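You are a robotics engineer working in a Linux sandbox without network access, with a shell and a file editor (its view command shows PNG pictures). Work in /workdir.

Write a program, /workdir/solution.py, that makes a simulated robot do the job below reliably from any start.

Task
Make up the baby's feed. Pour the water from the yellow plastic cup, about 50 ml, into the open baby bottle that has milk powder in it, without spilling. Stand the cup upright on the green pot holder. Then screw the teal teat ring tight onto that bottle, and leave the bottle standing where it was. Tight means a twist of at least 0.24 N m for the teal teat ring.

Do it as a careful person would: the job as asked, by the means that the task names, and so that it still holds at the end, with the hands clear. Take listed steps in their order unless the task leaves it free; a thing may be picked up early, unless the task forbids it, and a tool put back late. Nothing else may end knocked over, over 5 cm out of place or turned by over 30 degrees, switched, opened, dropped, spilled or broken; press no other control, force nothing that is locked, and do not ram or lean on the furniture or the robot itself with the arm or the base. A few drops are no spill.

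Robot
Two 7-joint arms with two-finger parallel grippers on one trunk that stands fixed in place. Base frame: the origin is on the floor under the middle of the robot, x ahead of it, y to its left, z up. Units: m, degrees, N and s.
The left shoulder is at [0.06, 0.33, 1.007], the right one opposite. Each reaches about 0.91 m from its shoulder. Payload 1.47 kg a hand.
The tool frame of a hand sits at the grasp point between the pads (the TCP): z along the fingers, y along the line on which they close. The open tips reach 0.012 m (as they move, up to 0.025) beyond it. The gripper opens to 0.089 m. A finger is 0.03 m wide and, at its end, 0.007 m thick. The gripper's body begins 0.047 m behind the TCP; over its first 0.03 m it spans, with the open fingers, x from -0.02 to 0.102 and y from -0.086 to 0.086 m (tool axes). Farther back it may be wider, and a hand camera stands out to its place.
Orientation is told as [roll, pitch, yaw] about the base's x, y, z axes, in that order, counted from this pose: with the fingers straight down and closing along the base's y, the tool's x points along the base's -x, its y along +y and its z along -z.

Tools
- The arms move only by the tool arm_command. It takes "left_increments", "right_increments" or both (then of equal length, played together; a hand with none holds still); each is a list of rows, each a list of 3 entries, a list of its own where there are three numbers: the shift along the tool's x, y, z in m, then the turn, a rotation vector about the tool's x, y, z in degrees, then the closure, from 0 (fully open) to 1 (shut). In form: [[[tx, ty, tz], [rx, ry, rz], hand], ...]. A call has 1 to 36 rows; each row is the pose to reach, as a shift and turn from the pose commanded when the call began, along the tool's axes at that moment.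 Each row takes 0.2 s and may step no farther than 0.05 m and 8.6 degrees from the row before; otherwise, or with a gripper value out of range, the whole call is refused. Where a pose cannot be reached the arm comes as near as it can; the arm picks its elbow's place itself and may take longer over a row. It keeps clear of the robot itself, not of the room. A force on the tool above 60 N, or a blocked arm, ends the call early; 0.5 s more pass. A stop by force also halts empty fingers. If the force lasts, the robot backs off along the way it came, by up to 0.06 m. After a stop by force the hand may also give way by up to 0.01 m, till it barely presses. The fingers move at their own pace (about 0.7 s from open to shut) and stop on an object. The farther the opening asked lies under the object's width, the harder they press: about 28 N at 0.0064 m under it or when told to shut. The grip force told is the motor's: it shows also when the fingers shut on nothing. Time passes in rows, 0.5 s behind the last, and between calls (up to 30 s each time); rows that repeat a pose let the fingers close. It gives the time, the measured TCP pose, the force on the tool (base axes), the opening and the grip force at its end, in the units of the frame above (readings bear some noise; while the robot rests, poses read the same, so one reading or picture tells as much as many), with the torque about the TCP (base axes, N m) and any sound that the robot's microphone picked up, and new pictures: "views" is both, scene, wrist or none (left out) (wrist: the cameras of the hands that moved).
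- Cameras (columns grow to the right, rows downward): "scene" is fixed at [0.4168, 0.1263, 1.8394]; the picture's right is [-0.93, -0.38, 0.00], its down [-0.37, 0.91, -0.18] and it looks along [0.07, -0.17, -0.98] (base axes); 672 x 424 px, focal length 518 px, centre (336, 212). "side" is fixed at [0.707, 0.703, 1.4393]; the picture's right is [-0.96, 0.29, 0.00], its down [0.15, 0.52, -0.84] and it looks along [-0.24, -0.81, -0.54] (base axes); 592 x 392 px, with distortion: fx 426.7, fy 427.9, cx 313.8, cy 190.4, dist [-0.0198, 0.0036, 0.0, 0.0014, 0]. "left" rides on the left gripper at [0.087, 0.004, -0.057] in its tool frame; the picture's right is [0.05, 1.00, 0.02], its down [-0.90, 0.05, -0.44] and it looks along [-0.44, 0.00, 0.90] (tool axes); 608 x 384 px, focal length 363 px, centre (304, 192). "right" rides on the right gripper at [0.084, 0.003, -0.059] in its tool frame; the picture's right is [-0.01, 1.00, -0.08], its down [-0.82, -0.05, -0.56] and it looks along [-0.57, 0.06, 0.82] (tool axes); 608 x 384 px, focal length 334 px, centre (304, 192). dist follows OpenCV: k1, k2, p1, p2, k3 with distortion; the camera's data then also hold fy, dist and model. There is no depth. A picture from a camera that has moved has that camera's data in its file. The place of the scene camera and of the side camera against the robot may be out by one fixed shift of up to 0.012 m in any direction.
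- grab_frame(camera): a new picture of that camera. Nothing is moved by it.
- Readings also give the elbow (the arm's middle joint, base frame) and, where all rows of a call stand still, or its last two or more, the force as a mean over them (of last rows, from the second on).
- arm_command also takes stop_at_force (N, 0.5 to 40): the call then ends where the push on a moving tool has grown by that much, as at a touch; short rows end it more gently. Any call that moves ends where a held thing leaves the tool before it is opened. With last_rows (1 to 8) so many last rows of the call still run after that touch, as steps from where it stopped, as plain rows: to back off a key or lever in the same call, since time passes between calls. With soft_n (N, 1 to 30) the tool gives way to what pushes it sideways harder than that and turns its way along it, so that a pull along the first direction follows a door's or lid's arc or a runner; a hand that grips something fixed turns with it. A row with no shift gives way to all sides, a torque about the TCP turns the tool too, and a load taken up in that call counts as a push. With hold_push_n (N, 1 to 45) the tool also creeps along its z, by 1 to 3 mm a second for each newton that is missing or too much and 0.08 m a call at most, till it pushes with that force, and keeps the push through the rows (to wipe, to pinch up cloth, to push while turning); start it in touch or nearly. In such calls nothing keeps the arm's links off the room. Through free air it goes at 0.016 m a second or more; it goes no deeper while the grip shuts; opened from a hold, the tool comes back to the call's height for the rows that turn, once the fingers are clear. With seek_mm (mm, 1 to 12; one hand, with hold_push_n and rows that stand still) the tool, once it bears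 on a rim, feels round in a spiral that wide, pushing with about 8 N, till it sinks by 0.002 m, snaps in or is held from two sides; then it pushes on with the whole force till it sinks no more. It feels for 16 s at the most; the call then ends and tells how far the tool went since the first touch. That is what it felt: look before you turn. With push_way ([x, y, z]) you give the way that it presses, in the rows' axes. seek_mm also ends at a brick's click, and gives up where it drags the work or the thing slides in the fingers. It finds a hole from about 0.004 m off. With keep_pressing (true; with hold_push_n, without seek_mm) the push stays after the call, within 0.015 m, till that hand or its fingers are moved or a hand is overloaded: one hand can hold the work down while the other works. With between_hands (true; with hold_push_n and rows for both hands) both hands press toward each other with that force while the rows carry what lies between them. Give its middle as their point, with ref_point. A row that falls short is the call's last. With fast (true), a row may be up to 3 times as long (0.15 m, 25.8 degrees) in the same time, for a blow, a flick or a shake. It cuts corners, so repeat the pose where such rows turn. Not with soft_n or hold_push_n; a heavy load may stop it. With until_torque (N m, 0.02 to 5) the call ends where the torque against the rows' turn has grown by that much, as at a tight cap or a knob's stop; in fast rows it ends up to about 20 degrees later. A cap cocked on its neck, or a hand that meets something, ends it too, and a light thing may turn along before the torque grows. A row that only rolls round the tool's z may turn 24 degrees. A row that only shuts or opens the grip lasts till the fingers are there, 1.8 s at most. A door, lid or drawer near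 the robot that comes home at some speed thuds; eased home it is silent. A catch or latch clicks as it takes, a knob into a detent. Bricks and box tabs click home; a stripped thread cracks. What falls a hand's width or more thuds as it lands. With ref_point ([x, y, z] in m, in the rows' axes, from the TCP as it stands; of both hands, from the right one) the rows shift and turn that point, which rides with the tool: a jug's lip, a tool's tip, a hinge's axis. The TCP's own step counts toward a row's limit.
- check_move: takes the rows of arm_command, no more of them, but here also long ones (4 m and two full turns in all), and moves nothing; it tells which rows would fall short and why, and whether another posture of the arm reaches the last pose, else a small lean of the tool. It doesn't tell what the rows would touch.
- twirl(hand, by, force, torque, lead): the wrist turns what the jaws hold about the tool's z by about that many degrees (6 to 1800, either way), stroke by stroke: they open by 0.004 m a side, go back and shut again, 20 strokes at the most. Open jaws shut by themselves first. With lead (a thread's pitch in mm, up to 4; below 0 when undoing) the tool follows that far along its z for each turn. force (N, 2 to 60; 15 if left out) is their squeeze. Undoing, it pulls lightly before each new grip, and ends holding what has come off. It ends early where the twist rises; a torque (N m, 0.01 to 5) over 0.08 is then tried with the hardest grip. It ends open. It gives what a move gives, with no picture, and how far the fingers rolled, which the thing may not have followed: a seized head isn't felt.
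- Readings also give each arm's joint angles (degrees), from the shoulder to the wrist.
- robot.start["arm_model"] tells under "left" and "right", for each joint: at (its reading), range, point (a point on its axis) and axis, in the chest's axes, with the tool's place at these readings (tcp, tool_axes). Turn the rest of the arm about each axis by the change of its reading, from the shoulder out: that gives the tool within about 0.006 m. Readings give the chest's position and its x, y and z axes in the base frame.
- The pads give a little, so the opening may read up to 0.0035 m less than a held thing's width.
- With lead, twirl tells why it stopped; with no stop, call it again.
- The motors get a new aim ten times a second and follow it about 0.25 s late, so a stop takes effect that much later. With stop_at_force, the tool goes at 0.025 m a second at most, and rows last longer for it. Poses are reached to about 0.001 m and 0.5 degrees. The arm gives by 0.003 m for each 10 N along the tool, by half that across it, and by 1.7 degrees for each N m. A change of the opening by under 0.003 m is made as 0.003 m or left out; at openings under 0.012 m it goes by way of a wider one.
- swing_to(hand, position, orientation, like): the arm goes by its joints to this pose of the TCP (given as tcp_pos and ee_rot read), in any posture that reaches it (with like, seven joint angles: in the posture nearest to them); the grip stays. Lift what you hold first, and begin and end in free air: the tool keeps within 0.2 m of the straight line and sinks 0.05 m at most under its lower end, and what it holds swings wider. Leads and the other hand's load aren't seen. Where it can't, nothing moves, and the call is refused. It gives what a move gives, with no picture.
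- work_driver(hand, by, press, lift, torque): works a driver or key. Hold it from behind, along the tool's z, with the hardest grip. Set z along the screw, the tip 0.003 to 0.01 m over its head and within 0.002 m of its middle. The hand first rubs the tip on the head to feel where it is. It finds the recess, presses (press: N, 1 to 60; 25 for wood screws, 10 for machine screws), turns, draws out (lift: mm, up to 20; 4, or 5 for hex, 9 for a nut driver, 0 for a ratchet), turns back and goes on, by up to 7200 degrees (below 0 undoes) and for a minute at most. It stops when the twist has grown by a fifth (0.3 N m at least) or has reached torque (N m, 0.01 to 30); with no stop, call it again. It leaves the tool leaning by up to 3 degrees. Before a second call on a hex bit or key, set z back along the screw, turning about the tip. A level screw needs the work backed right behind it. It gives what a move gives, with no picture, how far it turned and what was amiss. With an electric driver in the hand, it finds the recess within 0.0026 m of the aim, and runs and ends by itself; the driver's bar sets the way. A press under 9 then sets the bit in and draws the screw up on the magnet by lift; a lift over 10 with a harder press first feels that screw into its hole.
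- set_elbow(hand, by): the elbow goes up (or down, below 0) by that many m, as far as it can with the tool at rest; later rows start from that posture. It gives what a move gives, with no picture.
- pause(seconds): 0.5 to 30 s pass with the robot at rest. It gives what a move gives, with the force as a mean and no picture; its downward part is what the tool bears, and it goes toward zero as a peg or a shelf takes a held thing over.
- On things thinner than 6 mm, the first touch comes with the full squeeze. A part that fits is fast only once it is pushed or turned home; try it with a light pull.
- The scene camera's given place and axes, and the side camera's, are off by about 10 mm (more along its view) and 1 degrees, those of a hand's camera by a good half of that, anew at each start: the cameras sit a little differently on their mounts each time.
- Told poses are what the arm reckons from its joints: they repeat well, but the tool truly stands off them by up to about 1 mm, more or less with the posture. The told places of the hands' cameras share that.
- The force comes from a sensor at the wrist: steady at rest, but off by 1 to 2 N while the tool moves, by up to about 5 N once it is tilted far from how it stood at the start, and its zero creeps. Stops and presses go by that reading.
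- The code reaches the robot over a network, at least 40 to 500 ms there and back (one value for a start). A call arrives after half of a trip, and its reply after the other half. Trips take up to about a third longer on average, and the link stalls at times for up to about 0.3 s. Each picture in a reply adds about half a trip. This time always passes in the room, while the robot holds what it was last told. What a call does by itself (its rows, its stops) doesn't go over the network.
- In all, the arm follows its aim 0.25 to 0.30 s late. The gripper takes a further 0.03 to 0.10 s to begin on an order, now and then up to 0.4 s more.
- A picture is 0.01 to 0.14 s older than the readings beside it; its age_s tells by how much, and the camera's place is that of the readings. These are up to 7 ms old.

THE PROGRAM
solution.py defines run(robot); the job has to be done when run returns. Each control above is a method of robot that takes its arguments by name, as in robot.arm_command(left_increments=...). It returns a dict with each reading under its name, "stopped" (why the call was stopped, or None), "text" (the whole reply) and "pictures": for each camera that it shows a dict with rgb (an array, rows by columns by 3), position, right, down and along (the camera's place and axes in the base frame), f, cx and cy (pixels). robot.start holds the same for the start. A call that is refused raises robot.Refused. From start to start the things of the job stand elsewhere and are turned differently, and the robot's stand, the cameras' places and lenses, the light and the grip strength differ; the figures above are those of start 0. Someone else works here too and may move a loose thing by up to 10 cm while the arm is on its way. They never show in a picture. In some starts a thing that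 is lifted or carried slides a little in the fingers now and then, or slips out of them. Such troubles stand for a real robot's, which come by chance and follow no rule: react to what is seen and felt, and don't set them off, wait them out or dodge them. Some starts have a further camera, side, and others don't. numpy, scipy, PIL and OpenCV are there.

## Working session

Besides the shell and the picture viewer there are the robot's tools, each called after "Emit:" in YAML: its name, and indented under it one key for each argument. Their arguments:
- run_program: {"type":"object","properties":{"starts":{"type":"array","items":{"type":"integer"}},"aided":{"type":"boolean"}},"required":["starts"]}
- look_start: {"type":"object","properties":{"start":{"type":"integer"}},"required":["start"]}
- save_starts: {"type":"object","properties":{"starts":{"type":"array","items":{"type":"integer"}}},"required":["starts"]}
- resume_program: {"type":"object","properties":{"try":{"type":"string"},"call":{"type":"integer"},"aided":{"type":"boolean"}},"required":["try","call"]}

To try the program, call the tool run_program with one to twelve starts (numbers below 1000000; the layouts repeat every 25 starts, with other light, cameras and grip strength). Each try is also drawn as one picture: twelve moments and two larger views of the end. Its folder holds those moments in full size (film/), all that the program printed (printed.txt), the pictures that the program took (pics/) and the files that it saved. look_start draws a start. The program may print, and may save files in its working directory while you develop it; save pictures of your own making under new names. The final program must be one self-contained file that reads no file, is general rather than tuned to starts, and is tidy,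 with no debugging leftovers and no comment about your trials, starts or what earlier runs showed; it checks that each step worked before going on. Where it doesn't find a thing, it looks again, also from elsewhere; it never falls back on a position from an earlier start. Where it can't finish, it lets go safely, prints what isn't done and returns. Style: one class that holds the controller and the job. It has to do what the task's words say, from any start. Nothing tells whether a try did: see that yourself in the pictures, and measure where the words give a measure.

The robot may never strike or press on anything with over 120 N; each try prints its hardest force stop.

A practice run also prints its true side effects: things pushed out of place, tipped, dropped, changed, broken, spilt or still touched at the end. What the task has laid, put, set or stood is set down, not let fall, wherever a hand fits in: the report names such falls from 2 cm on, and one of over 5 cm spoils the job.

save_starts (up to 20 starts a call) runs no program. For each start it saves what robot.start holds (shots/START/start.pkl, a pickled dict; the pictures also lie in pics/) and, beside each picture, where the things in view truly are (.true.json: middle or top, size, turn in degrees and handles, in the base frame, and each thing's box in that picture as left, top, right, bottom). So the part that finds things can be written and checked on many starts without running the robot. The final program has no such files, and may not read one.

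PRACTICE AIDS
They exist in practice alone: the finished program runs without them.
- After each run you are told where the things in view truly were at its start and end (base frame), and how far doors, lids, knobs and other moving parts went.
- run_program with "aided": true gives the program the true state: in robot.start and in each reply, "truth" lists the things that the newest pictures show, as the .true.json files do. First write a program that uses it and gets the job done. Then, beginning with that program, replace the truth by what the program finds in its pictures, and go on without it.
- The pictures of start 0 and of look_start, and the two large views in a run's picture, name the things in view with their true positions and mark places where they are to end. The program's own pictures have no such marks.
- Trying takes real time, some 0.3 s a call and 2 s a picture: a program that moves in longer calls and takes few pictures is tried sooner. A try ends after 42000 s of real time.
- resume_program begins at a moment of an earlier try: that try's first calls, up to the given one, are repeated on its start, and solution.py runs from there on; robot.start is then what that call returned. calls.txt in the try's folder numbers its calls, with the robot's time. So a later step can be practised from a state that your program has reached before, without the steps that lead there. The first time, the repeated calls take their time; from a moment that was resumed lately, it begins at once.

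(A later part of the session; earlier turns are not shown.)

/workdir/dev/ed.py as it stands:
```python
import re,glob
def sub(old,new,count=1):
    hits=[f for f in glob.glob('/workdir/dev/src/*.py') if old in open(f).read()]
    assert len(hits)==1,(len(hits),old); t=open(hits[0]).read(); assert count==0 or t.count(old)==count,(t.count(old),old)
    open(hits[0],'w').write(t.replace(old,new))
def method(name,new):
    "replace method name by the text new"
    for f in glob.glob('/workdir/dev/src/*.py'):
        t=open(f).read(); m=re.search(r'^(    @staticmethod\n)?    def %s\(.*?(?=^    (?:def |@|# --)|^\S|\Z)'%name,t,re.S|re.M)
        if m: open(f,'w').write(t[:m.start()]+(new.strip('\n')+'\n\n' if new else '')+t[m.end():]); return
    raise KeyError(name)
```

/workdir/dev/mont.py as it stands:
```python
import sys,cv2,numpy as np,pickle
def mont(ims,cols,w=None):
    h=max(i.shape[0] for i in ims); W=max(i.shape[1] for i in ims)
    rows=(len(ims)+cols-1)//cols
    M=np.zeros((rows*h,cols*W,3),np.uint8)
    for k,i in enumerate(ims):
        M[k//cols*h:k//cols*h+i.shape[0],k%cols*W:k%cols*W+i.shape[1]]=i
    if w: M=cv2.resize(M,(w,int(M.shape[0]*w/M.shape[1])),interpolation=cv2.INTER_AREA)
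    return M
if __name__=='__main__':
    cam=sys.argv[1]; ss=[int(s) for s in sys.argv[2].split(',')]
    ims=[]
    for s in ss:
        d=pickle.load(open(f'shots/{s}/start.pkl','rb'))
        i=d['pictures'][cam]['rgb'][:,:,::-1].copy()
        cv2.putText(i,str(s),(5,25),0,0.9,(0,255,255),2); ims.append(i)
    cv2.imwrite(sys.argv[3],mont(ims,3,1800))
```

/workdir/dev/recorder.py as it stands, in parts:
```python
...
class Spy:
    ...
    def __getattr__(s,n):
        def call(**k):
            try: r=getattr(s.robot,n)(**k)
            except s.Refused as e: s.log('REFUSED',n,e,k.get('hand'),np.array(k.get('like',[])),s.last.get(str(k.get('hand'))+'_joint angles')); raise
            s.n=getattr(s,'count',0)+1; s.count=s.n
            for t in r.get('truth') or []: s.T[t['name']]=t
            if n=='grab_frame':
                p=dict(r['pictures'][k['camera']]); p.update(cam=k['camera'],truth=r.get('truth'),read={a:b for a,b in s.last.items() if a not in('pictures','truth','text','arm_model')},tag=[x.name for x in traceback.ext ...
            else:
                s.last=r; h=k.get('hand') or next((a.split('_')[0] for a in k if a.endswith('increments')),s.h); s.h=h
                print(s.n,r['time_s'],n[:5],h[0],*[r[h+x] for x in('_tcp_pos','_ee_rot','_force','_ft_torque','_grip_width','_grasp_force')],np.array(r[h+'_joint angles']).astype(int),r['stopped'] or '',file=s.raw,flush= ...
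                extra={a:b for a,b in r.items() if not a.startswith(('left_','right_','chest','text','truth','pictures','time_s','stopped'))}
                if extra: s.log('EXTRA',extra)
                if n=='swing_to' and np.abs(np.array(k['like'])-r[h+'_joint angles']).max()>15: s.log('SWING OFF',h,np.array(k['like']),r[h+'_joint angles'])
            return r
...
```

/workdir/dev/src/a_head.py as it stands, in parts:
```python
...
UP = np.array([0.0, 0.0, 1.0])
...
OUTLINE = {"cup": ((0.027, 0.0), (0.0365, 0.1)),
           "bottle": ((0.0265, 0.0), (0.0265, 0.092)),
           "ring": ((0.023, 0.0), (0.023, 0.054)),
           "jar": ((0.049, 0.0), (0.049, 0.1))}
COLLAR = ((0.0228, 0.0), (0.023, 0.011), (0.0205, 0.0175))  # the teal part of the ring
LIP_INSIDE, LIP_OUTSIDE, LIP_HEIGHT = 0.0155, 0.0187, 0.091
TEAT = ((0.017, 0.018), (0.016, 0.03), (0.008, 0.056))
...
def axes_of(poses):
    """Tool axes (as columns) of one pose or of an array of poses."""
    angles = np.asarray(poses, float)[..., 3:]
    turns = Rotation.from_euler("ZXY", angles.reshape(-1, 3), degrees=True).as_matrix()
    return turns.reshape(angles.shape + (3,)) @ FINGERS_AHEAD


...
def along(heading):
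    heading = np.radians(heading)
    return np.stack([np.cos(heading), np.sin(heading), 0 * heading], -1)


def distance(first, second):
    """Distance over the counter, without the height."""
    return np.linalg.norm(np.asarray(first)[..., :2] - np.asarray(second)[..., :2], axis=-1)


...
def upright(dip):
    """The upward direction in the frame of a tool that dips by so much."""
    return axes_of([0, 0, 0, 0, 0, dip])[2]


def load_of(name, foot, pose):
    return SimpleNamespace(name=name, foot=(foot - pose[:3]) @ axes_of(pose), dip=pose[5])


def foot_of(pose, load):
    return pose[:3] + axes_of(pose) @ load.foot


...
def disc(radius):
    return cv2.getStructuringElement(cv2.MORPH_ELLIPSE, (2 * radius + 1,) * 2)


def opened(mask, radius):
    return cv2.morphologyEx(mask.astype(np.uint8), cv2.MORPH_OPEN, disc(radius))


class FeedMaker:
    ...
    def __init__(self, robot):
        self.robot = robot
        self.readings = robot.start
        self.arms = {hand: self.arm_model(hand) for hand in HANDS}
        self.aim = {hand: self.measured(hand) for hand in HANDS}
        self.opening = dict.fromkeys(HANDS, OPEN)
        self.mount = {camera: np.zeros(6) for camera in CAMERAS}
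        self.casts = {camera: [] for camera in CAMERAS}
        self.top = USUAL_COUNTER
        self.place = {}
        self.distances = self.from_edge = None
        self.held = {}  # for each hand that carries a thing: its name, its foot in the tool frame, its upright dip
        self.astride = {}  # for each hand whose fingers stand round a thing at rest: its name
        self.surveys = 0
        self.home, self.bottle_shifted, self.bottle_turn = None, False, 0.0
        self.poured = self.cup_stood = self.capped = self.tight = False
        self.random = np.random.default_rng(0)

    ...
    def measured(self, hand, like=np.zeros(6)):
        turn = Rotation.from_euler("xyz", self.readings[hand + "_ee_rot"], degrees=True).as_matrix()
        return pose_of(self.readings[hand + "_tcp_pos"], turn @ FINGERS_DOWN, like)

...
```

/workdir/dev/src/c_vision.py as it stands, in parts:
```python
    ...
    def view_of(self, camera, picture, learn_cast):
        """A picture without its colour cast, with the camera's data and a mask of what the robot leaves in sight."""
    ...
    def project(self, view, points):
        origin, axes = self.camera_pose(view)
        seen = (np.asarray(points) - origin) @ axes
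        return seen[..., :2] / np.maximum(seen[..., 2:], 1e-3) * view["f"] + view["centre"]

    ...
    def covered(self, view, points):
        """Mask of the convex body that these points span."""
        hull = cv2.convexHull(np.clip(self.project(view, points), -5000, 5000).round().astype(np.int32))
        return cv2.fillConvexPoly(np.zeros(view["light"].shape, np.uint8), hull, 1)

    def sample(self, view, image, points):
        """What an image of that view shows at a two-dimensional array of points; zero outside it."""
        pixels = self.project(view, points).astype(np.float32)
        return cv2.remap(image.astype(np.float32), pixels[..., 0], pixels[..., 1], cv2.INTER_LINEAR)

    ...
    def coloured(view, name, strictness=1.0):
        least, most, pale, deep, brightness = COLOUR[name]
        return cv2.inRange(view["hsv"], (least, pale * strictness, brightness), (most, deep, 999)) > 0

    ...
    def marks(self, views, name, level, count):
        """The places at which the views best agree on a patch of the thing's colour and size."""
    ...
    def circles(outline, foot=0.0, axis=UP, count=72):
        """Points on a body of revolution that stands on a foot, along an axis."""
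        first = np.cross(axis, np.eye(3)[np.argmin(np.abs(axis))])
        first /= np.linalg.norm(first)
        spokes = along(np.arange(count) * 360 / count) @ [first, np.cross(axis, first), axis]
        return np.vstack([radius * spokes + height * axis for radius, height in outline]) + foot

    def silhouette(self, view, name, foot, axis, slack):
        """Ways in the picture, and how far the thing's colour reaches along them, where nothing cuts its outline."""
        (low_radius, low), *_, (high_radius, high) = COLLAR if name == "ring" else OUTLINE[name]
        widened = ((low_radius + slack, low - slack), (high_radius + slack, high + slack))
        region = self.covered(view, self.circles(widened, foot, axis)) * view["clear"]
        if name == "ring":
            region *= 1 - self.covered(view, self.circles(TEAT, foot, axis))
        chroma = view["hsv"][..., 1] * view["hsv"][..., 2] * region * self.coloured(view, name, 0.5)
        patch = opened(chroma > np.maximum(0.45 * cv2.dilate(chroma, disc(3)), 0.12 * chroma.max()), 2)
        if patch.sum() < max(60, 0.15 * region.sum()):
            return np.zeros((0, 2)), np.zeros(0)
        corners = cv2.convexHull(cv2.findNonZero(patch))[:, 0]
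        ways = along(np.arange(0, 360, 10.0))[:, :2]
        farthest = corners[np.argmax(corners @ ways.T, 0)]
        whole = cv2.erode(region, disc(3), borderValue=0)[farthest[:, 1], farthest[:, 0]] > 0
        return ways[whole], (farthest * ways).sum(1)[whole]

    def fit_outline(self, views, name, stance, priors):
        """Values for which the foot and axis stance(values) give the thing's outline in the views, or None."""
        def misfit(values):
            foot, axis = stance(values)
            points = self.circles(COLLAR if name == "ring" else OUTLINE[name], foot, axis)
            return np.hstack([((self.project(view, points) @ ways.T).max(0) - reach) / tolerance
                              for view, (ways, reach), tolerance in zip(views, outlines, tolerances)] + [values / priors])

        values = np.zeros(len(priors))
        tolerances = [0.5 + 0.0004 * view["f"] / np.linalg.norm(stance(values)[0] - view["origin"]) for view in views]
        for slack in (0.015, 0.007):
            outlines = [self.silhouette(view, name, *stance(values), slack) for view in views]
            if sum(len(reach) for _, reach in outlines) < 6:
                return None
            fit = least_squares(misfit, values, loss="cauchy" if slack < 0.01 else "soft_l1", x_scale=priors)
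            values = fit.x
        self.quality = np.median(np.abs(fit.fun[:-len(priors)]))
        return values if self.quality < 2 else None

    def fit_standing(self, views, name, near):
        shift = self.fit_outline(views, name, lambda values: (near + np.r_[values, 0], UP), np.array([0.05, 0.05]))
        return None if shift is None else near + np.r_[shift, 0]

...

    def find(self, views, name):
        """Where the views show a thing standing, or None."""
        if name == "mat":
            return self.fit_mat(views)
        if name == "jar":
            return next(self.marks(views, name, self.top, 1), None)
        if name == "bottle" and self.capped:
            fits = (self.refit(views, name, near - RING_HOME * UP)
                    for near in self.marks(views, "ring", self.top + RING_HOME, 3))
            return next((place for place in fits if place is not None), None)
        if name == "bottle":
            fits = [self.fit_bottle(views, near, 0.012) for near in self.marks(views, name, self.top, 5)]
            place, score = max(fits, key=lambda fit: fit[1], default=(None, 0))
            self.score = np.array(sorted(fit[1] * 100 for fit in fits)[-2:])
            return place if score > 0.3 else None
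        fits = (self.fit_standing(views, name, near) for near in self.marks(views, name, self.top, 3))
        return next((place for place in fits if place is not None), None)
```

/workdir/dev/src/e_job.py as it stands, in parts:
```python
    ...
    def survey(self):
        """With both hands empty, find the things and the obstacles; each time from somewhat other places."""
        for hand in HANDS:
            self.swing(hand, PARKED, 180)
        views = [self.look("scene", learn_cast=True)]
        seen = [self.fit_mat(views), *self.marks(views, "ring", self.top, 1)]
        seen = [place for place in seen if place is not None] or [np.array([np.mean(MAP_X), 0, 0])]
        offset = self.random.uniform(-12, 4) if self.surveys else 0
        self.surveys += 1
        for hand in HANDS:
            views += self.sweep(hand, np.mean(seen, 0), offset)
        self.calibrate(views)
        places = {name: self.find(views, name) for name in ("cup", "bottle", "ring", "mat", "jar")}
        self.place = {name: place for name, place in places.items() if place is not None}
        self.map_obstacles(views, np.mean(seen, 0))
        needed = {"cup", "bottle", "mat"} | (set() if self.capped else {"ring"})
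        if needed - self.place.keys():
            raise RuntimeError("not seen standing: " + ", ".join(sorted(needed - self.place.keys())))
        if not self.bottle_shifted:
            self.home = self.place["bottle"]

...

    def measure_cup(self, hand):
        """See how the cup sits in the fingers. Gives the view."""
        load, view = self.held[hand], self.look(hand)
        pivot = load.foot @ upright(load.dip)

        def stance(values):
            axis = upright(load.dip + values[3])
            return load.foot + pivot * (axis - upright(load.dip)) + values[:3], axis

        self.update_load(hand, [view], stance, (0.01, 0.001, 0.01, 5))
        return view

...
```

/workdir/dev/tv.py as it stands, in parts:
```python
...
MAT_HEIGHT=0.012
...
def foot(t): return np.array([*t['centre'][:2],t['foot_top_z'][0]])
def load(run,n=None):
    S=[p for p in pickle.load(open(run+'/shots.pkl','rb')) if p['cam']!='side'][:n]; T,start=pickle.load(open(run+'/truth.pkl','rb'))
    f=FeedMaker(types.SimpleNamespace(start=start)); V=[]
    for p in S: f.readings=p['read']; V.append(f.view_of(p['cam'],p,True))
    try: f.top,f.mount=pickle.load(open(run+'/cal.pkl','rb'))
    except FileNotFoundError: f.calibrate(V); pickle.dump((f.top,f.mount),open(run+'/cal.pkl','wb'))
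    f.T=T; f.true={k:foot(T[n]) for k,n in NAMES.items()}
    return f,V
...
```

Emit:
run_program:
  starts: [1000,1009]
  aided: true

```text
start 1000: the program ran to its end; ended at 138 s after 63 calls; force stops 0; side effects: child cup is still touched; picture: runs/016_start1000/film.png
truly, at the start (base frame, m): plastic cup middle [0.481, -0.121, 0.904], turned 179.0 degrees; baby bottle middle [0.619, -0.03, 0.9], turned 118.0 degrees; pot holder middle [0.645, 0.214, 0.86], turned 109.0 degrees; teal teat ring middle [0.537, -0.205, 0.881], turned -100.0 degrees
truly, at the end (base frame, m): plastic cup middle [0.65, 0.065, 1.012], turned 179.0 degrees; baby bottle middle [0.619, -0.03, 0.9], turned 118.0 degrees; pot holder middle [0.645, 0.214, 0.86], turned 109.0 degrees; milk powder jar middle [0.788, 0.002, 0.901], turned -38.0 degrees; measuring scoop middle [0.803, 0.016, 0.894], turned -129.0 degrees; jar lid middle [0.689, -0.093, 0.861], turned -32.0 degrees; teal teat ring middle [0.537, -0.205, 0.881], turned -100.0 degrees
truly, parts that move: kettle lid turns from 0 (shut) to 80 (open) degrees: -0 at the start, -0 to -0 on the way, -0 at the end; kettle switch turns from 0 (shut) to 12 (open) degrees: 0 at the start, 0 to 0 on the way, 0 at the end
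Trouble: the cup is not seen in the left hand
Trouble: there is no place to put the cup
Trouble: there is no place to put the cup
Trouble: there is no place to put the cup
Trouble: there is no place to put the cup
Trouble: there is no place to put the cup
Trouble: there is no place to put the cup
Not done: pouring the water, standing the cup on the pot holder, screwing the ring tight

start 1009: the program ran to its end; ended at 586 s after 336 calls; force stops 0; side effects: bottle was pushed out of place; picture: runs/016_start1009/film.png
truly, at the start (base frame, m): plastic cup middle [0.519, 0.064, 0.909], turned -69.0 degrees; baby bottle middle [0.812, -0.097, 0.905], turned -67.0 degrees; pot holder middle [0.792, 0.264, 0.864], turned -70.0 degrees; kettle switch middle [0.669, -0.297, 1.047], turned to 0.0 degrees (shut 0.0, open 12.0); teal teat ring middle [0.651, -0.122, 0.886], turned -58.0 degrees
truly, at the end (base frame, m): plastic cup middle [0.79, 0.263, 0.919], turned -67.0 degrees; baby bottle middle [0.52, -0.09, 0.905], turned -71.0 degrees; pot holder middle [0.793, 0.263, 0.864], turned -70.0 degrees
truly, parts that move: kettle switch turns from 0 (shut) to 12 (open) degrees: 0 at the start, 0 to 0 on the way, 0 at the end; ceiling light switch turns from -7 (shut) to 7 (open) degrees: 7 at the start, 7 to 7 on the way, 7 at the end; sink light switch turns from -7 (shut) to 7 (open) degrees: -7 at the start, -7 to -7 on the way, -7 at the end; right socket switch turns from -7 (shut) to 7 (open) degrees: -7 at the start, -7 to -7 on the way, -7 at the end; left socket switch turns from -7 (shut) to 7 (open) degrees: -7 at the start, -7 to -7 on the way, -7 at the end; kettle lid turns from 0 (shut) to 80 (open) degrees: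 -0 at the start, -0 to -0 on the way, -0 at the end
Trouble: the ring is not seen in the right hand
Trouble: not seen standing: cup
Trouble: not seen standing: cup
Trouble: not seen standing: cup
Trouble: not seen standing: cup
Trouble: not seen standing: cup
Not done: screwing the ring tight, putting the bottle back
```

```bash
cd /workdir; cat runs/016_start1000/log.txt; head -32 runs/016_start1009/log.txt; cat > dev/pics.py <<'E'
import sys,pickle,cv2; sys.path.insert(0,'dev')
from mont import mont
ims=[]
for a in sys.argv[2:]:
    run,idx=a.split(':'); S=pickle.load(open(f'runs/{run.replace("_","_start")}/shots.pkl','rb'))
    for i in idx.split(','):
        for j in ([k for k,p in enumerate(S) if i in p['tag']] if not i[0].isdigit() else range(int(i.split('-')[0]),int(i.split('-')[-1])+1)):
            im=S[j]['rgb'][:,:,::-1].copy(); cv2.putText(im,f'{run[4:]} {j} '+' '.join(S[j]['tag'][-2:]),(5,25),0,0.8,(255,0,255),2); ims.append(cv2.resize(im,(608,384)))
c=int(sys.argv[1]); cv2.imwrite('dev/m1.png',mont(ims,c,min(1800,608*c)))
E
python dev/pics.py 4 016_1000:19-24 016_1009:19-22,27-36
```

```text
70   map_obstacles top 0.8547 0.854 cup [ 480 -121] [-0.4 -0.3] bottle [619 -30] [ 0.5 -0.9] ring [ 536 -206] [-0.4 -1.3] mat [643 207] [-1.4 -6.9] jar [785   0] [-3. -2.]
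70 grasp call 41 pic 19 cup left 1.1 [-2.  0. 26.] [ 66  20  -5 116 -91  48 130]
96 EXTRA {"left joints allow a turn about the tool's z of": [280.0, -60.0]}
98 EXTRA {"left joints allow a turn about the tool's z of": [300.0, -40.0]}
98   refit cup pic 19 [-2.1 -1. ] err [-2.5 -1.3] q1.12
102 EXTRA {"left joints allow a turn about the tool's z of": [300.0, -40.0]}
104 EXTRA {"left joints allow a turn about the tool's z of": [300.0, -40.0]}
104   grasp w67.5
109 EXTRA {"left joints allow a turn about the tool's z of": [290.0, -60.0]}
113   refit bottle pic 21 [0.3 0.3] err [ 0.8 -0.6] q0.77
118 empty_cup call 55 pic 22 [-2.8  1.  12.5]
118   update_load cup [-47.7  -0.3  34.7] dip26.4 q0.2 w67.5 err [ 0.  -1.1  1.3] tilt 0.3/0
120 EXTRA {"left joints allow a turn about the tool's z of": [290.0, -60.0]}
124 EXTRA {"left joints allow a turn about the tool's z of": [250.0, -90.0]}
124   update_load cup [-34.9  -0.5 -14.4] dip-2.9 q1.9 w67.5 err [-14.7 -19.8  20.7] tilt 51.8/45
130 EXTRA {"left joints allow a turn about the tool's z of": [360.0, -60.0]}
133 EXTRA {"left joints allow a turn about the tool's z of": [360.0, -70.0]}
138 EXTRA {"left joints allow a turn about the tool's z of": [360.0, -10.0]}
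138 end real 171
58   map_obstacles top 0.8579 0.859 cup [519  63] [ 0.1 -0.5] bottle [812 -97] [ 0.3 -1. ] ring [ 650 -121] [-0.5  0.2] mat [788 265] [-3.5  1.4] jar [675  85] [-3.  1.]
58 shift call 41 pic 19 bottle [520.  -90.  857.9]
58 grasp call 41 pic 19 bottle right 0.9 [-12.9   0.   33. ] [ 22  45  -2  78 -79  26  99]
78 EXTRA {"right joints allow a turn about the tool's z of": [100.0, -250.0]}
80 EXTRA {"right joints allow a turn about the tool's z of": [70.0, -280.0]}
80   refit bottle pic 19 [0.2 0.9] err [ 0.5 -0.1] q0.82
84 EXTRA {"right joints allow a turn about the tool's z of": [80.0, -270.0]}
86 EXTRA {"right joints allow a turn about the tool's z of": [80.0, -270.0]}
86   grasp w51.2
91 EXTRA {"right joints allow a turn about the tool's z of": [60.0, -280.0]}
94 EXTRA {"right joints allow a turn about the tool's z of": [50.0, -300.0]}
97 EXTRA {"right joints allow a turn about the tool's z of": [40.0, -300.0]}
97   touch_down 0.1
98 EXTRA {"right joints allow a turn about the tool's z of": [40.0, -300.0]}
100 EXTRA {"right joints allow a turn about the tool's z of": [50.0, -300.0]}
102 EXTRA {"right joints allow a turn about the tool's z of": [80.0, -270.0]}
102   refit bottle pic 20 [0.5 0.4] err [ 0.5 -0.6] q0.80
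107 grasp call 57 pic 21 cup left 1.5 [-0.1  0.  26. ] [  45    1   -5  139 -114   39  140]
114 EXTRA {"left joints allow a turn about the tool's z of": [270.0, -70.0]}
116 EXTRA {"left joints allow a turn about the tool's z of": [310.0, -40.0]}
116   refit cup pic 21 [-1.3  0.1] err [-1.1 -0.5] q1.09
120 EXTRA {"left joints allow a turn about the tool's z of": [310.0, -30.0]}
122 EXTRA {"left joints allow a turn about the tool's z of": [310.0, -30.0]}
122   grasp w68.3
124 EXTRA {"left joints allow a turn about the tool's z of": [300.0, -40.0]}
127   refit bottle pic 23 [-0.7  0.3] err [-0.2 -0.3] q0.62
130 empty_cup call 69 pic 24 [2.7 1.  4. ]
130   update_load cup [-48.    0.   35.6] dip26.9 q0.1 w68.3 err [-0.2  0.2 -0.9] tilt 0.9/0
131 EXTRA {"left joints allow a turn about the tool's z of": [300.0, -40.0]}
135 EXTRA {"left joints allow a turn about the tool's z of": [250.0, -90.0]}
135   update_load cup [-46.   -6.5  13.4] dip17.2 q0.4 w68.3 err [-10.   -3.7  11.9] tilt 45.8/45
138 EXTRA {"left joints allow a turn about the tool's z of": [260.0, -80.0]}
```

```bash
cd /workdir; sed -i "s/('left_','right_','chest'/('left','right','chest'/" dev/recorder.py; tail -n +33 runs/016_start1009/log.txt | grep -v EXTRA | cut -c1-170
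```

```text
140   update_load cup [-48.8  -0.1  34.2] dip25.9 q0.2 w68.3 err [-0.9  0.3 -0.5] tilt 56.3/56
145   update_load cup [-46.6  -0.6  35.8] dip26.3 q0.4 w67.7 err [-0.4  0.3  0.3] tilt 66.1/65
155   update_load cup [-43.9  -0.   33.8] dip25.0 q0.4 w66.5 err [-0.8  0.   0.1] tilt 89.7/89
170   update_load cup [-43.3   2.7  24. ] dip21.0 q1.0 w66.5 err [-5.4 -3.2  4.1] tilt 3.7/1
185   refit mat pic 31 [ 0.1 -2.3] err [-3.4 -0.9] q1.00
194   update_load cup [-41.1  -0.1  32.6] dip24.5 q0.2 w66.0 err [-1.   0.1 -0.3] tilt 3.6/3
200   touch_down -1.4
205   refit cup pic 33 [-1.6 -0.6] err [-3.  -0.5] q0.79
210 grasp call 109 pic 34 bottle left 2.0 [2.6 0.  8. ] [  67   28   -7  116 -105   65  146]
220   refit bottle pic 34 [ 2.1 -1. ] err [ 1.9 -0.3] q0.73
225   grasp w50.0
225   refit bottle pic 35 [-0.9  1.3] err [1. 1.] q0.79
225 grasp call 117 pic 36 ring right 1.9 [ 4.4  0.  90. ] [19 34  0 82  0 62 14]
233   refit ring pic 36 [ 0.1 -0. ] err [-0.4  0.1] q0.34
238   grasp w45.6
242 seat call 125 pic 37
251   touch_down -0.0
256   refit ring pic 38 [ 0.2 -0. ] err [-0.8 -0. ] q0.34
325   map_obstacles top 0.8585 0.859 bottle [519 -90] [-0.6 -0.7] ring [ 640 -129] [-1.   0.4] mat [789 265] [-3.8  2.1] jar [675  80] [-3. -4.]
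392   map_obstacles top 0.8584 0.859 bottle [519 -90] [-0.6 -0.6] ring [ 640 -129] [-0.8  0.4] mat [789 265] [-3.6  2.6] jar [675  80] [-3. -4.]
458   map_obstacles top 0.8582 0.859 bottle [519 -90] [-0.7 -0.3] ring [ 640 -129] [-0.8  0.4] mat [789 264] [-3.6  1.8] jar [670  85] [-8.  1.]
521   map_obstacles top 0.8585 0.859 bottle [519 -90] [-0.3 -0.6] ring [ 640 -129] [-0.7  0.6] mat [789 264] [-3.6  1.8] jar [675  85] [-3.  1.]
586   map_obstacles top 0.8583 0.859 bottle [519 -90] [-0.3 -0.5] ring [ 640 -129] [-0.8  0.2] mat [789 264] [-3.7  1.7] jar [680  85] [2. 1.]
586 end real 1239
```

View /workdir/dev/m1.png

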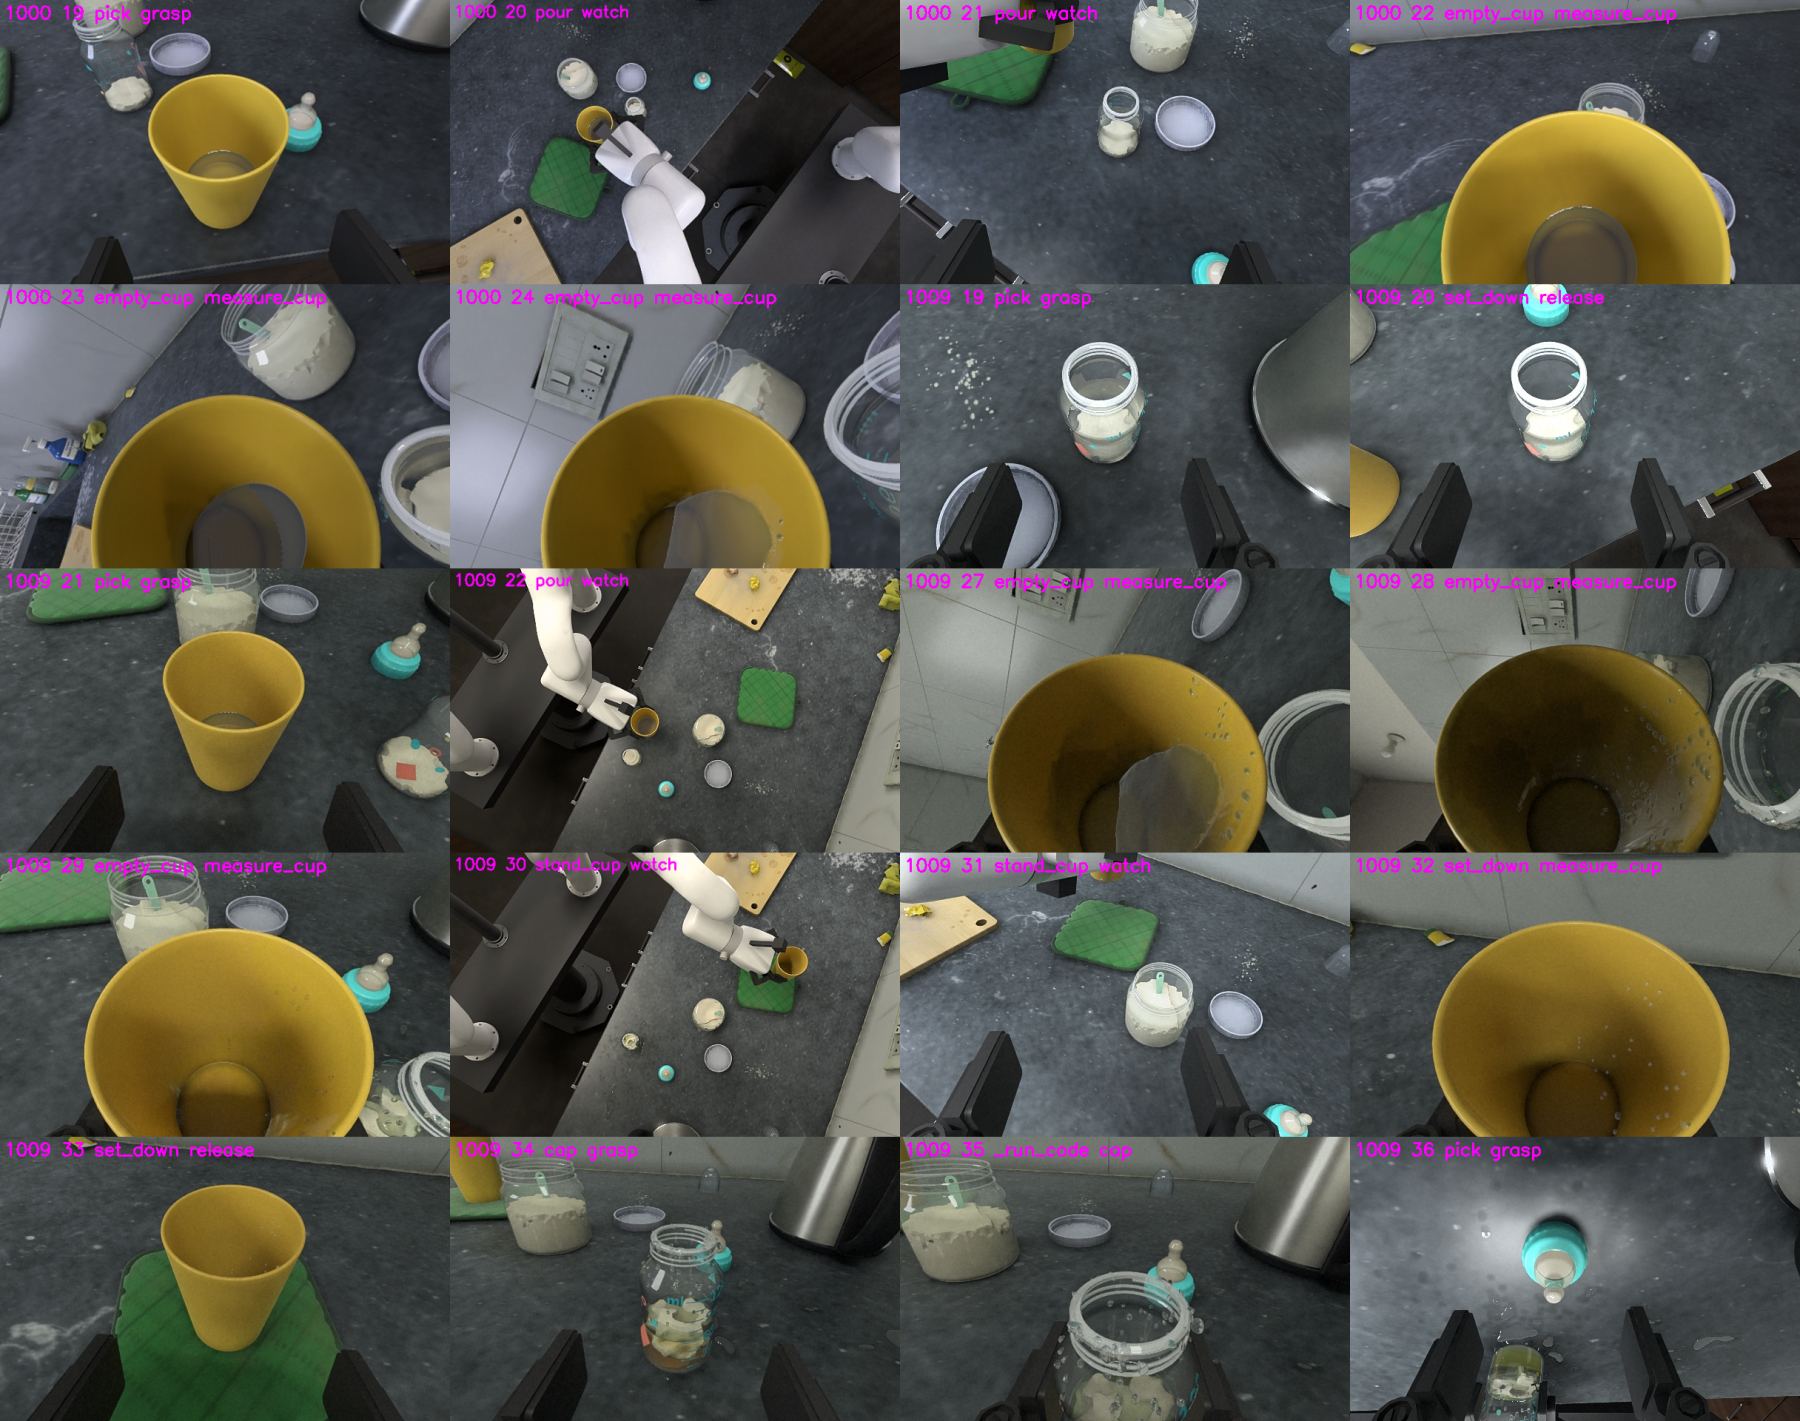

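```bash
cd /workdir; cat > /tmp/e.py <<'E'
import sys; sys.path.insert(0,'dev')
from ed import *
sub('''        whole = cv2.erode(region, disc(3), borderValue=0)[farthest[:, 1], farthest[:, 0]] > 0
''','''        points = self.circles(outline, foot, axis)
        expected = points[np.argmax(self.project(view, points) @ ways.T, 0)]
        inside = cv2.erode(region, disc(4), borderValue=0)
        whole = (inside[farthest[:, 1], farthest[:, 0]] > 0) & (self.sample(view, inside, expected[None])[0] > 0.5)
''')
sub('''        (low_radius, low), *_, (high_radius, high) = COLLAR if name == "ring" else OUTLINE[name]
''','''        outline = COLLAR if name == "ring" else OUTLINE[name]
        (low_radius, low), *_, (high_radius, high) = outline
''')
sub('np.arange(0, 360, 10.0)','np.arange(0, 360, 5.0)')
E
python /tmp/e.py; cat >> dev/tv.py <<'E'
def replay(run):
    run='runs/'+run.replace('_','_start'); f,V=load(run,19); f.S=pickle.load(open(run+'/shots.pkl','rb')); f.place=pickle.load(open(run+'/map.pkl','rb'))[0]
    def view(i):
        p=f.S[i]; f.readings=p['read']; f.T.update({t['name']:t for t in p['truth'] or []}); return f.view_of(p['cam'],p,False)
    f.view=view; f.V=V; return f
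def overlay(f,v,name,foot,axis):
    im=np.clip(v['rgb'],0,255).astype(np.uint8)[:,:,::-1].copy(); P=f.project(v,f.circles(COLLAR if name=='ring' else OUTLINE[name],foot,axis))
    for u in P: cv2.circle(im,tuple(np.clip(u,-999,999).round().astype(int)),1,(0,0,255),-1)
    for w,r in zip(*f.silhouette(v,name,foot,axis,.007)):
        u=P[np.argmax(P@w)]; u=u+w*(r-u@w); cv2.circle(im,tuple(u.round().astype(int)),1,(255,0,0),-1)
    cv2.drawContours(im,cv2.findContours(v['clear'].astype(np.uint8),1,1)[0],-1,(0,255,0)); return im
E
cat > /tmp/t.py <<'E'
import sys; sys.path.insert(0,'dev')
from tv import *
ims=[]
for run in('016_1000','016_1009'):
    f=replay(run)
    for i,p in enumerate(f.S):
        if 'measure_cup' in p['tag']:
            h=p['cam']; L=f.held[h]=load_of('cup',np.zeros(3),np.array([-.008,0,.059,0,0,26])); v=f.view(i); f.look=lambda c:v; f.measure_cup(h); P=f.measured(h); ax=axes_of(P)@upright(L.dip)
            print(i,L.foot*1e3,round(L.dip,1),round(f.quality,2),(foot_of(P,L)+ax*.05-f.T['plastic cup']['centre'])*1e3); f.held={}
v=f.view(21); ims.append(overlay(f,v,'cup',f.fit_standing([v],'cup',f.place['cup']),UP))
v=f.view(37); ims.append(overlay(f,v,'ring',foot(f.T['teal teat ring']),UP))
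cv2.imwrite('dev/m1.png',mont(ims,2))
E
python /tmp/t.py
```

```text
22 [-47.6  -0.4  34.9] 26.6 0.18 [ 0.  -1.1  1.3]
23 [-34.2  -0.1 -10.4] -0.3 1.66 [-12.9 -20.1  20.4]Traceback (most recent call last):
  File "/tmp/t.py", line 8, in <module>
    h=p['cam']; L=f.held[h]=load_of('cup',np.zeros(3),np.array([-.008,0,.059,0,0,26])); v=f.view(i); f.look=lambda c:v; f.measure_cup(h); P=f.measured(h); ax=axes_of(P)@upright(L.dip)
                                                                                                                        ~~~~~~~~~~~~~^^^
  File "<string>", line 1020, in measure_cup
  File "<string>", line 1037, in update_load
RuntimeError: the cup is not seen in the left hand
```

View /workdir/dev/m1.png

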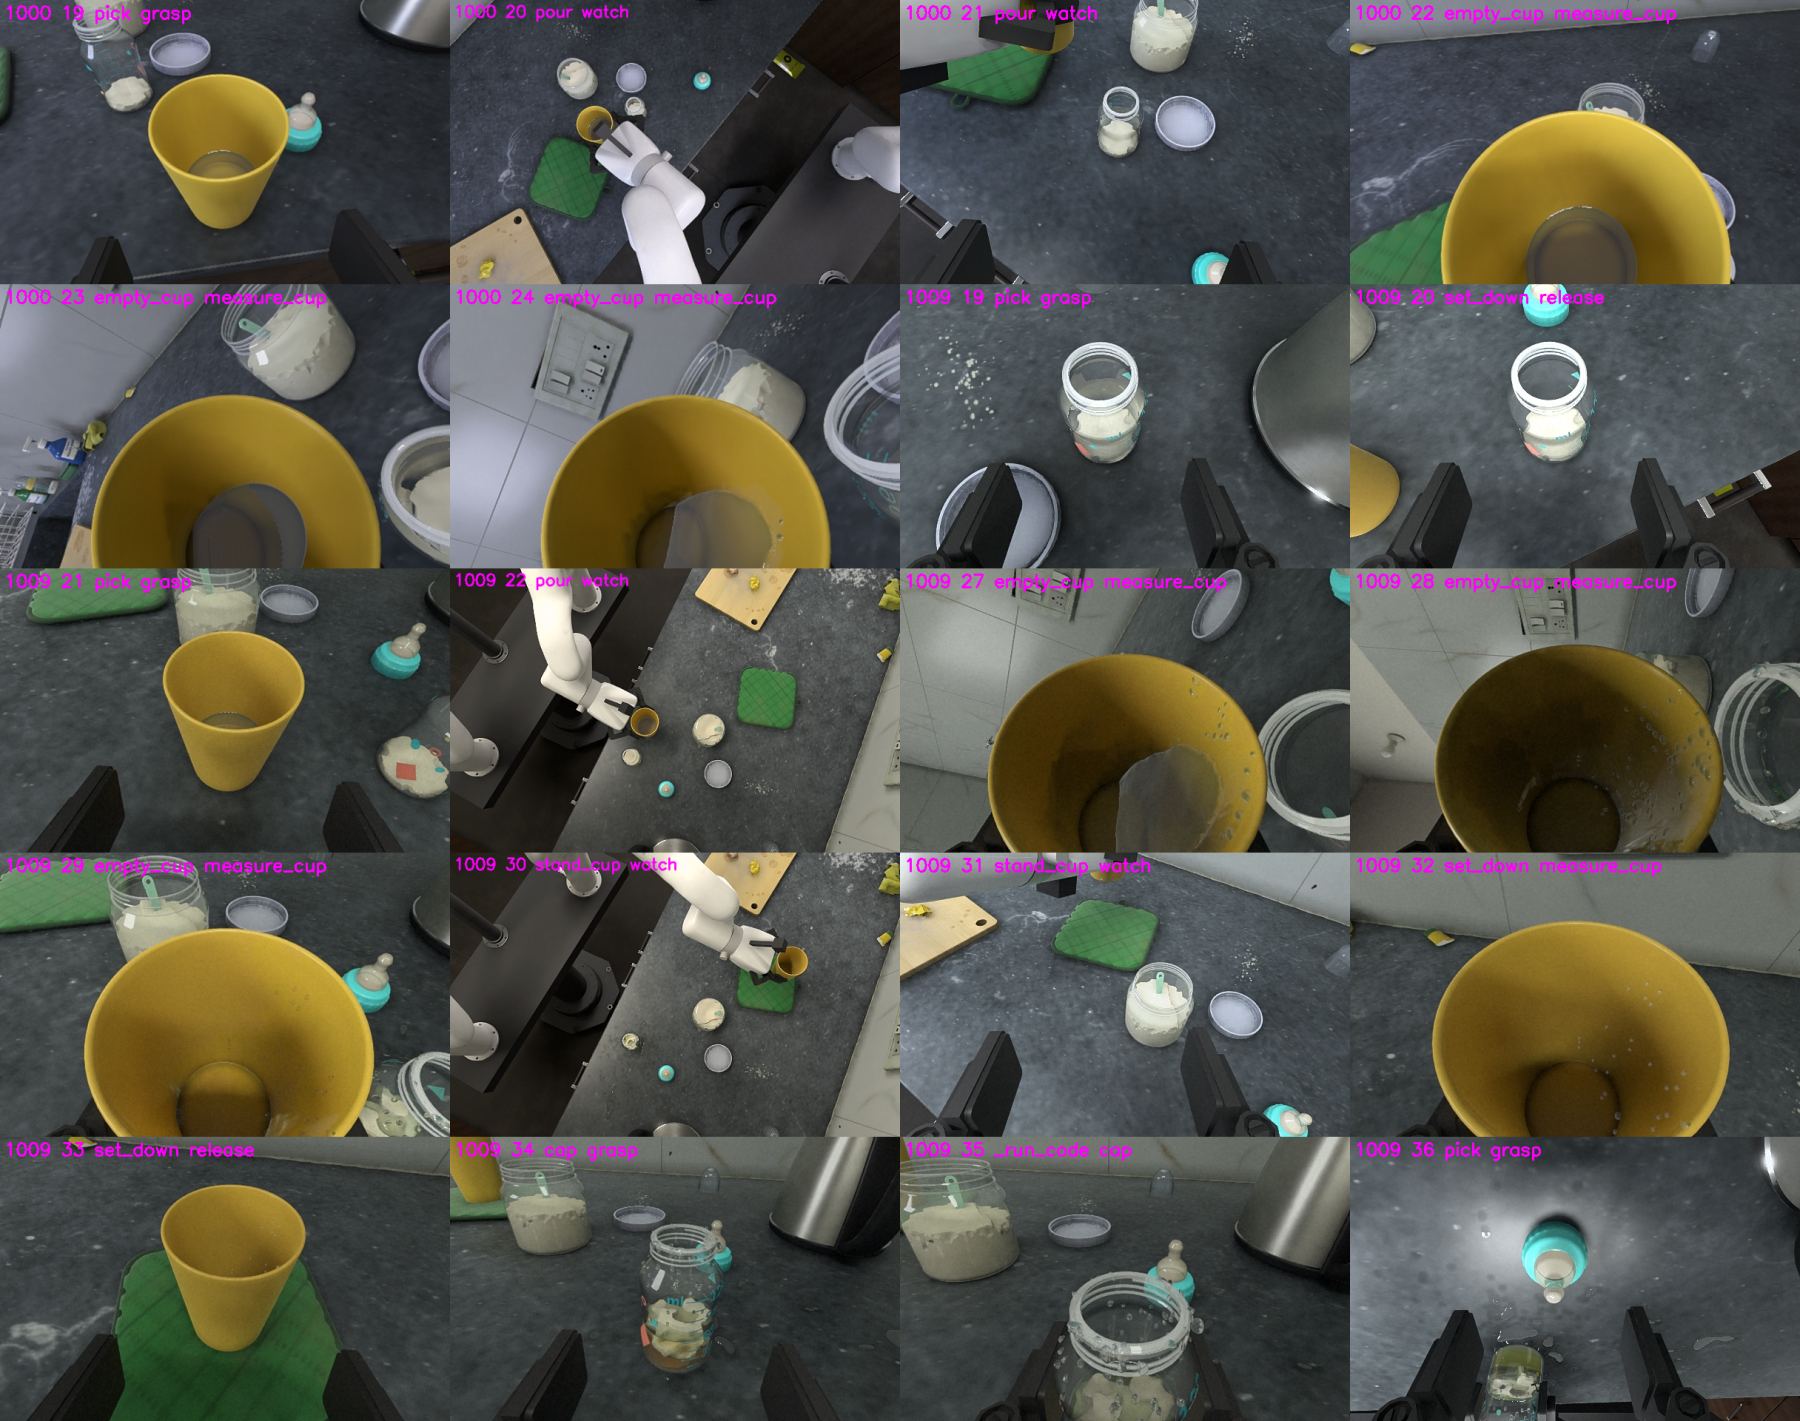

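```bash
cd /workdir; cat > /tmp/e.py <<'E'
import sys; sys.path.insert(0,'dev')
from ed import *
method('silhouette','''
    def edge_pixels(self, view, name, foot, axis, slack):
        """Pixels on the outer edge of the thing's colour near where it is expected, except where it is cut off."""
        (low_radius, low), *_, (high_radius, high) = PAINTED[name]
        widened = ((low_radius + slack, low - slack), (high_radius + slack, high + slack))
        region = self.covered(view, self.circles(widened, foot, axis)) * view["clear"]
        if name == "ring":
            region *= 1 - self.covered(view, self.circles(TEAT, foot, axis))
        chroma = view["hsv"][..., 1] * view["hsv"][..., 2] * region * self.coloured(view, name, 0.72)
        patch = opened(chroma > np.maximum(0.45 * cv2.dilate(chroma, disc(3)), 0.08 * chroma.max()), 2)
        if patch.sum() < max(60, 0.1 * region.sum()):
            return np.zeros((0, 2))
        pixels = np.vstack(cv2.findContours(patch, cv2.RETR_EXTERNAL, cv2.CHAIN_APPROX_NONE)[0])[:, 0]
        pixels = pixels[cv2.erode(region, disc(3), borderValue=0)[pixels[:, 1], pixels[:, 0]] > 0]
        return pixels[::max(3, len(pixels) // 80)]
''')
method('fit_outline','''
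    def fit_outline(self, views, name, stance, priors):
        """Values for which the foot and axis stance(values) give the thing's outline in the views, or None."""
        def misfit(values):
            points = self.circles(PAINTED[name], *stance(values))
            outside = [(pixels @ ways - (self.project(view, points) @ ways).max(0)).max(1) / tolerance
                       for view, pixels, tolerance in zip(views, edges, tolerances)]
            return np.hstack(outside + [values / priors])

        ways, values = along(np.arange(0, 360, 3.0))[:, :2].T, np.zeros(len(priors))
        tolerances = [0.5 + 0.0004 * view["f"] / np.linalg.norm(stance(values)[0] - view["origin"]) for view in views]
        for slack, loss in ((0.015, "soft_l1"), (0.006, "cauchy")):
            edges = [self.edge_pixels(view, name, *stance(values), slack) for view in views]
            if sum(map(len, edges)) < 15:
                return None
            fit = least_squares(misfit, values, loss=loss, x_scale=priors, max_nfev=40)
            values = fit.x
        self.quality = np.mean(np.abs(fit.fun[:-len(priors)]) < 2)
        self.bias = np.median(fit.fun[:-len(priors)])
        return values if self.quality > 0.45 else None
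''')
sub('''COLLAR = ((0.0228, 0.0), (0.023, 0.011), (0.0205, 0.0175))  # the teal part of the ring
''','''PAINTED = {"cup": OUTLINE["cup"], "ring": ((0.0228, 0.0), (0.023, 0.011), (0.0205, 0.0175))}
''')
sub('''        fits = (self.fit_standing(views, name, near) for near in self.marks(views, name, self.top, 3))
''','''        fits = (self.fit_standing(views, name, near + MAT_HEIGHT * UP * self.over_mat(near))
                for near in self.marks(views, name, self.top, 3))
''')
sub('''    def find(self''','''    def over_mat(self, place, reach=0.09):
        return "mat" in self.place and distance(place, self.place["mat"]) < reach

    def find(self''')
sub('''        places = {name: self.find(views, name) for name in ("cup", "bottle", "ring", "mat", "jar")}
        self.place = {name: place for name, place in places.items() if place is not None}
''','''        self.place = {}
        for name in ("mat", "cup", "bottle", "jar") + (() if self.capped else ("ring",)):
            place = self.find(views, name)
            if place is not None:
                self.place[name] = place
''')
E
python /tmp/e.py; sed -i "s/COLLAR if name=='ring' else OUTLINE\[name\]/PAINTED[name]/; s/for w,r in zip(\*f.silhouette(v,name,foot,axis,.007)):/for u in f.edge_pixels(v,name,foot,axis,.007):/; s/u=P\[np.argmax(P@w)\]; u=u+w\*(r-u@w); //" dev/tv.py
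sed -i 's/round(f.quality,2)/round(f.quality,2),round(f.bias,1)/; s/^v=f.view(37).*/v=f.view(37); ims.append(overlay(f,v,"ring",foot(f.T["teal teat ring"]),UP)); v=f.view(36); ims.append(overlay(f,v,"ring",foot(f.T["teal teat ring"]),UP))/; s/mont(ims,2)/mont(ims,3)/' /tmp/t.py; python /tmp/t.py
```

```text
Traceback (most recent call last):
  File "/tmp/t.py", line 8, in <module>
    h=p['cam']; L=f.held[h]=load_of('cup',np.zeros(3),np.array([-.008,0,.059,0,0,26])); v=f.view(i); f.look=lambda c:v; f.measure_cup(h); P=f.measured(h); ax=axes_of(P)@upright(L.dip)
                                                                                                                        ~~~~~~~~~~~~~^^^
  File "<string>", line 1022, in measure_cup
  File "<string>", line 1039, in update_load
RuntimeError: the cup is not seen in the left hand
```

```bash
cd /workdir; cat > /tmp/e.py <<'E'
import sys; sys.path.insert(0,'dev')
from ed import *
sub('''        pixels = pixels[cv2.erode(region, disc(3), borderValue=0)[pixels[:, 1], pixels[:, 0]] > 0]
''','''        rim = cv2.polylines(np.zeros_like(region), [cv2.convexHull(pixels)], True, 1, 5)
        pixels = pixels[(rim * cv2.erode(region, disc(3), borderValue=0))[pixels[:, 1], pixels[:, 0]] > 0]
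''')
E
python /tmp/e.py; python /tmp/t.py && python dev/tmap.py > /tmp/o.txt && cut -d' ' -f1-19 /tmp/o.txt | sed 's/bottle \[[^]]*\]/b/' && python /tmp/t.py >/dev/null
```

```text
22 [-48.   -0.4  34.3] 26.1 0.99 0.0 [-0.3 -1.1  1.2]
23 [-44.2  -9.6   3.1] 10.3 0.8 -0.0 [-13.   -5.1  18.9]
24 [-48.2   0.2  34.2] 26.1 0.99 0.0 [-0.3 -2.3  1. ]
24 [-48.1   0.   35.8] 26.9 1.0 0.0 [-0.1  0.2 -1.1]
25 [-46.7  -6.1  12.8] 16.4 0.78 0.0 [-10.2  -3.6  11.4]
26 [-48.6  -0.   35.6] 26.8 0.95 -0.0 [-0.2  0.6 -0.7]
27 [-46.8  -0.5  35.8] 26.3 1.0 0.0 [-0.4  0.4  0.2]
28 [-44.    0.   34.2] 25.2 0.95 -0.0 [-0.6  0.3 -0. ]
29 [-43.6  -0.1  34.3] 25.4 1.0 -0.0 [-0.2 -0.1 -0.3]
32 [-41.2  -0.   32.9] 24.6 0.99 -0.0 [-0.8  0.  -0.4]
1000 cup 0.70 1 b 1 ring 0.42 1 jar 0.81 4 mat 0.81 7 scene:
1001 cup 0.63 1 b 2 ring 0.52 2 jar 0.69 8 mat 0.69 4
1002 cup 0.60 1 b 0 ring 0.45 0 jar 0.76 7 mat 0.76 7 scene:
1003 cup 0.60 1 b 1 ring 0.52 1 jar 0.77 7 mat 0.77 10 scene:
1004 cup 0.41 1 b 1 ring 0.52 1 jar 0.81 6 mat 0.81 6 scene:
1005 cup 0.58 1 b 0 ring 0.44 0 jar 0.72 13 mat 0.72 9 scene:
1006 cup 0.66 0 b 1 ring 0.52 2 jar 0.84 2 mat 0.84 5 scene:
1007 cup 0.58 0 b 0 ring 0.53 0 jar 0.80 3 mat 0.80 1 scene:
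1008 cup 0.65 1 b 1 ring 0.51 2 jar 0.69 11 mat 0.69 5
1009 cup 0.58 1 b 1 ring 0.50 1 jar 0.84 5 mat 0.84 4 scene:
1010 cup 0.60 0 b 1 ring 0.47 2 jar 0.78 7 mat 0.78 3 scene:
1024 cup 0.65 1 b 1 ring 0.53 0 jar 0.76 11 mat 0.76 2 scene:
13 cup 0.60 1 b 1 ring 0.50 1 jar 0.86 8 mat 0.86 5
17 cup 0.55 0 b 1 ring 0.52 1 jar 0.85 4 mat 0.85 5 scene:
18 cup 0.66 3 b 3 ring 0.65 2 jar 0.86 9 mat 0.86 5 scene:
20 cup 0.62 1 b 1 ring 0.53 1 jar 0.85 3 mat 0.85 7 scene:
```

```bash
cd /workdir; cat > /tmp/t2.py <<'E'
import sys; sys.path.insert(0,'dev')
from tv import *
f=replay('016_1000'); h='left'; L=f.held[h]=load_of('cup',np.zeros(3),np.array([-.008,0,.059,0,0,26])); v=f.view(23); P=f.measured(h)
print(P*[1e3,1e3,1e3,1,1,1],(v['origin']-P[:3])@axes_of(P)*1e3,f.S[23].get('age_s'))
im=overlay(f,v,'cup',foot_of(P,L),axes_of(P)@upright(L.dip)); m=cv2.imread('dev/m1.png'); cv2.imwrite('dev/m2.png',mont([im,m[:,:608],m[:,608:1216],m[:,1216:]],2))
E
python /tmp/t2.py
```

```text
[613.9  40.9 970.1  -2.7  44.9  26.3] [ 87.   -6.1 -56.5] 0.031
```

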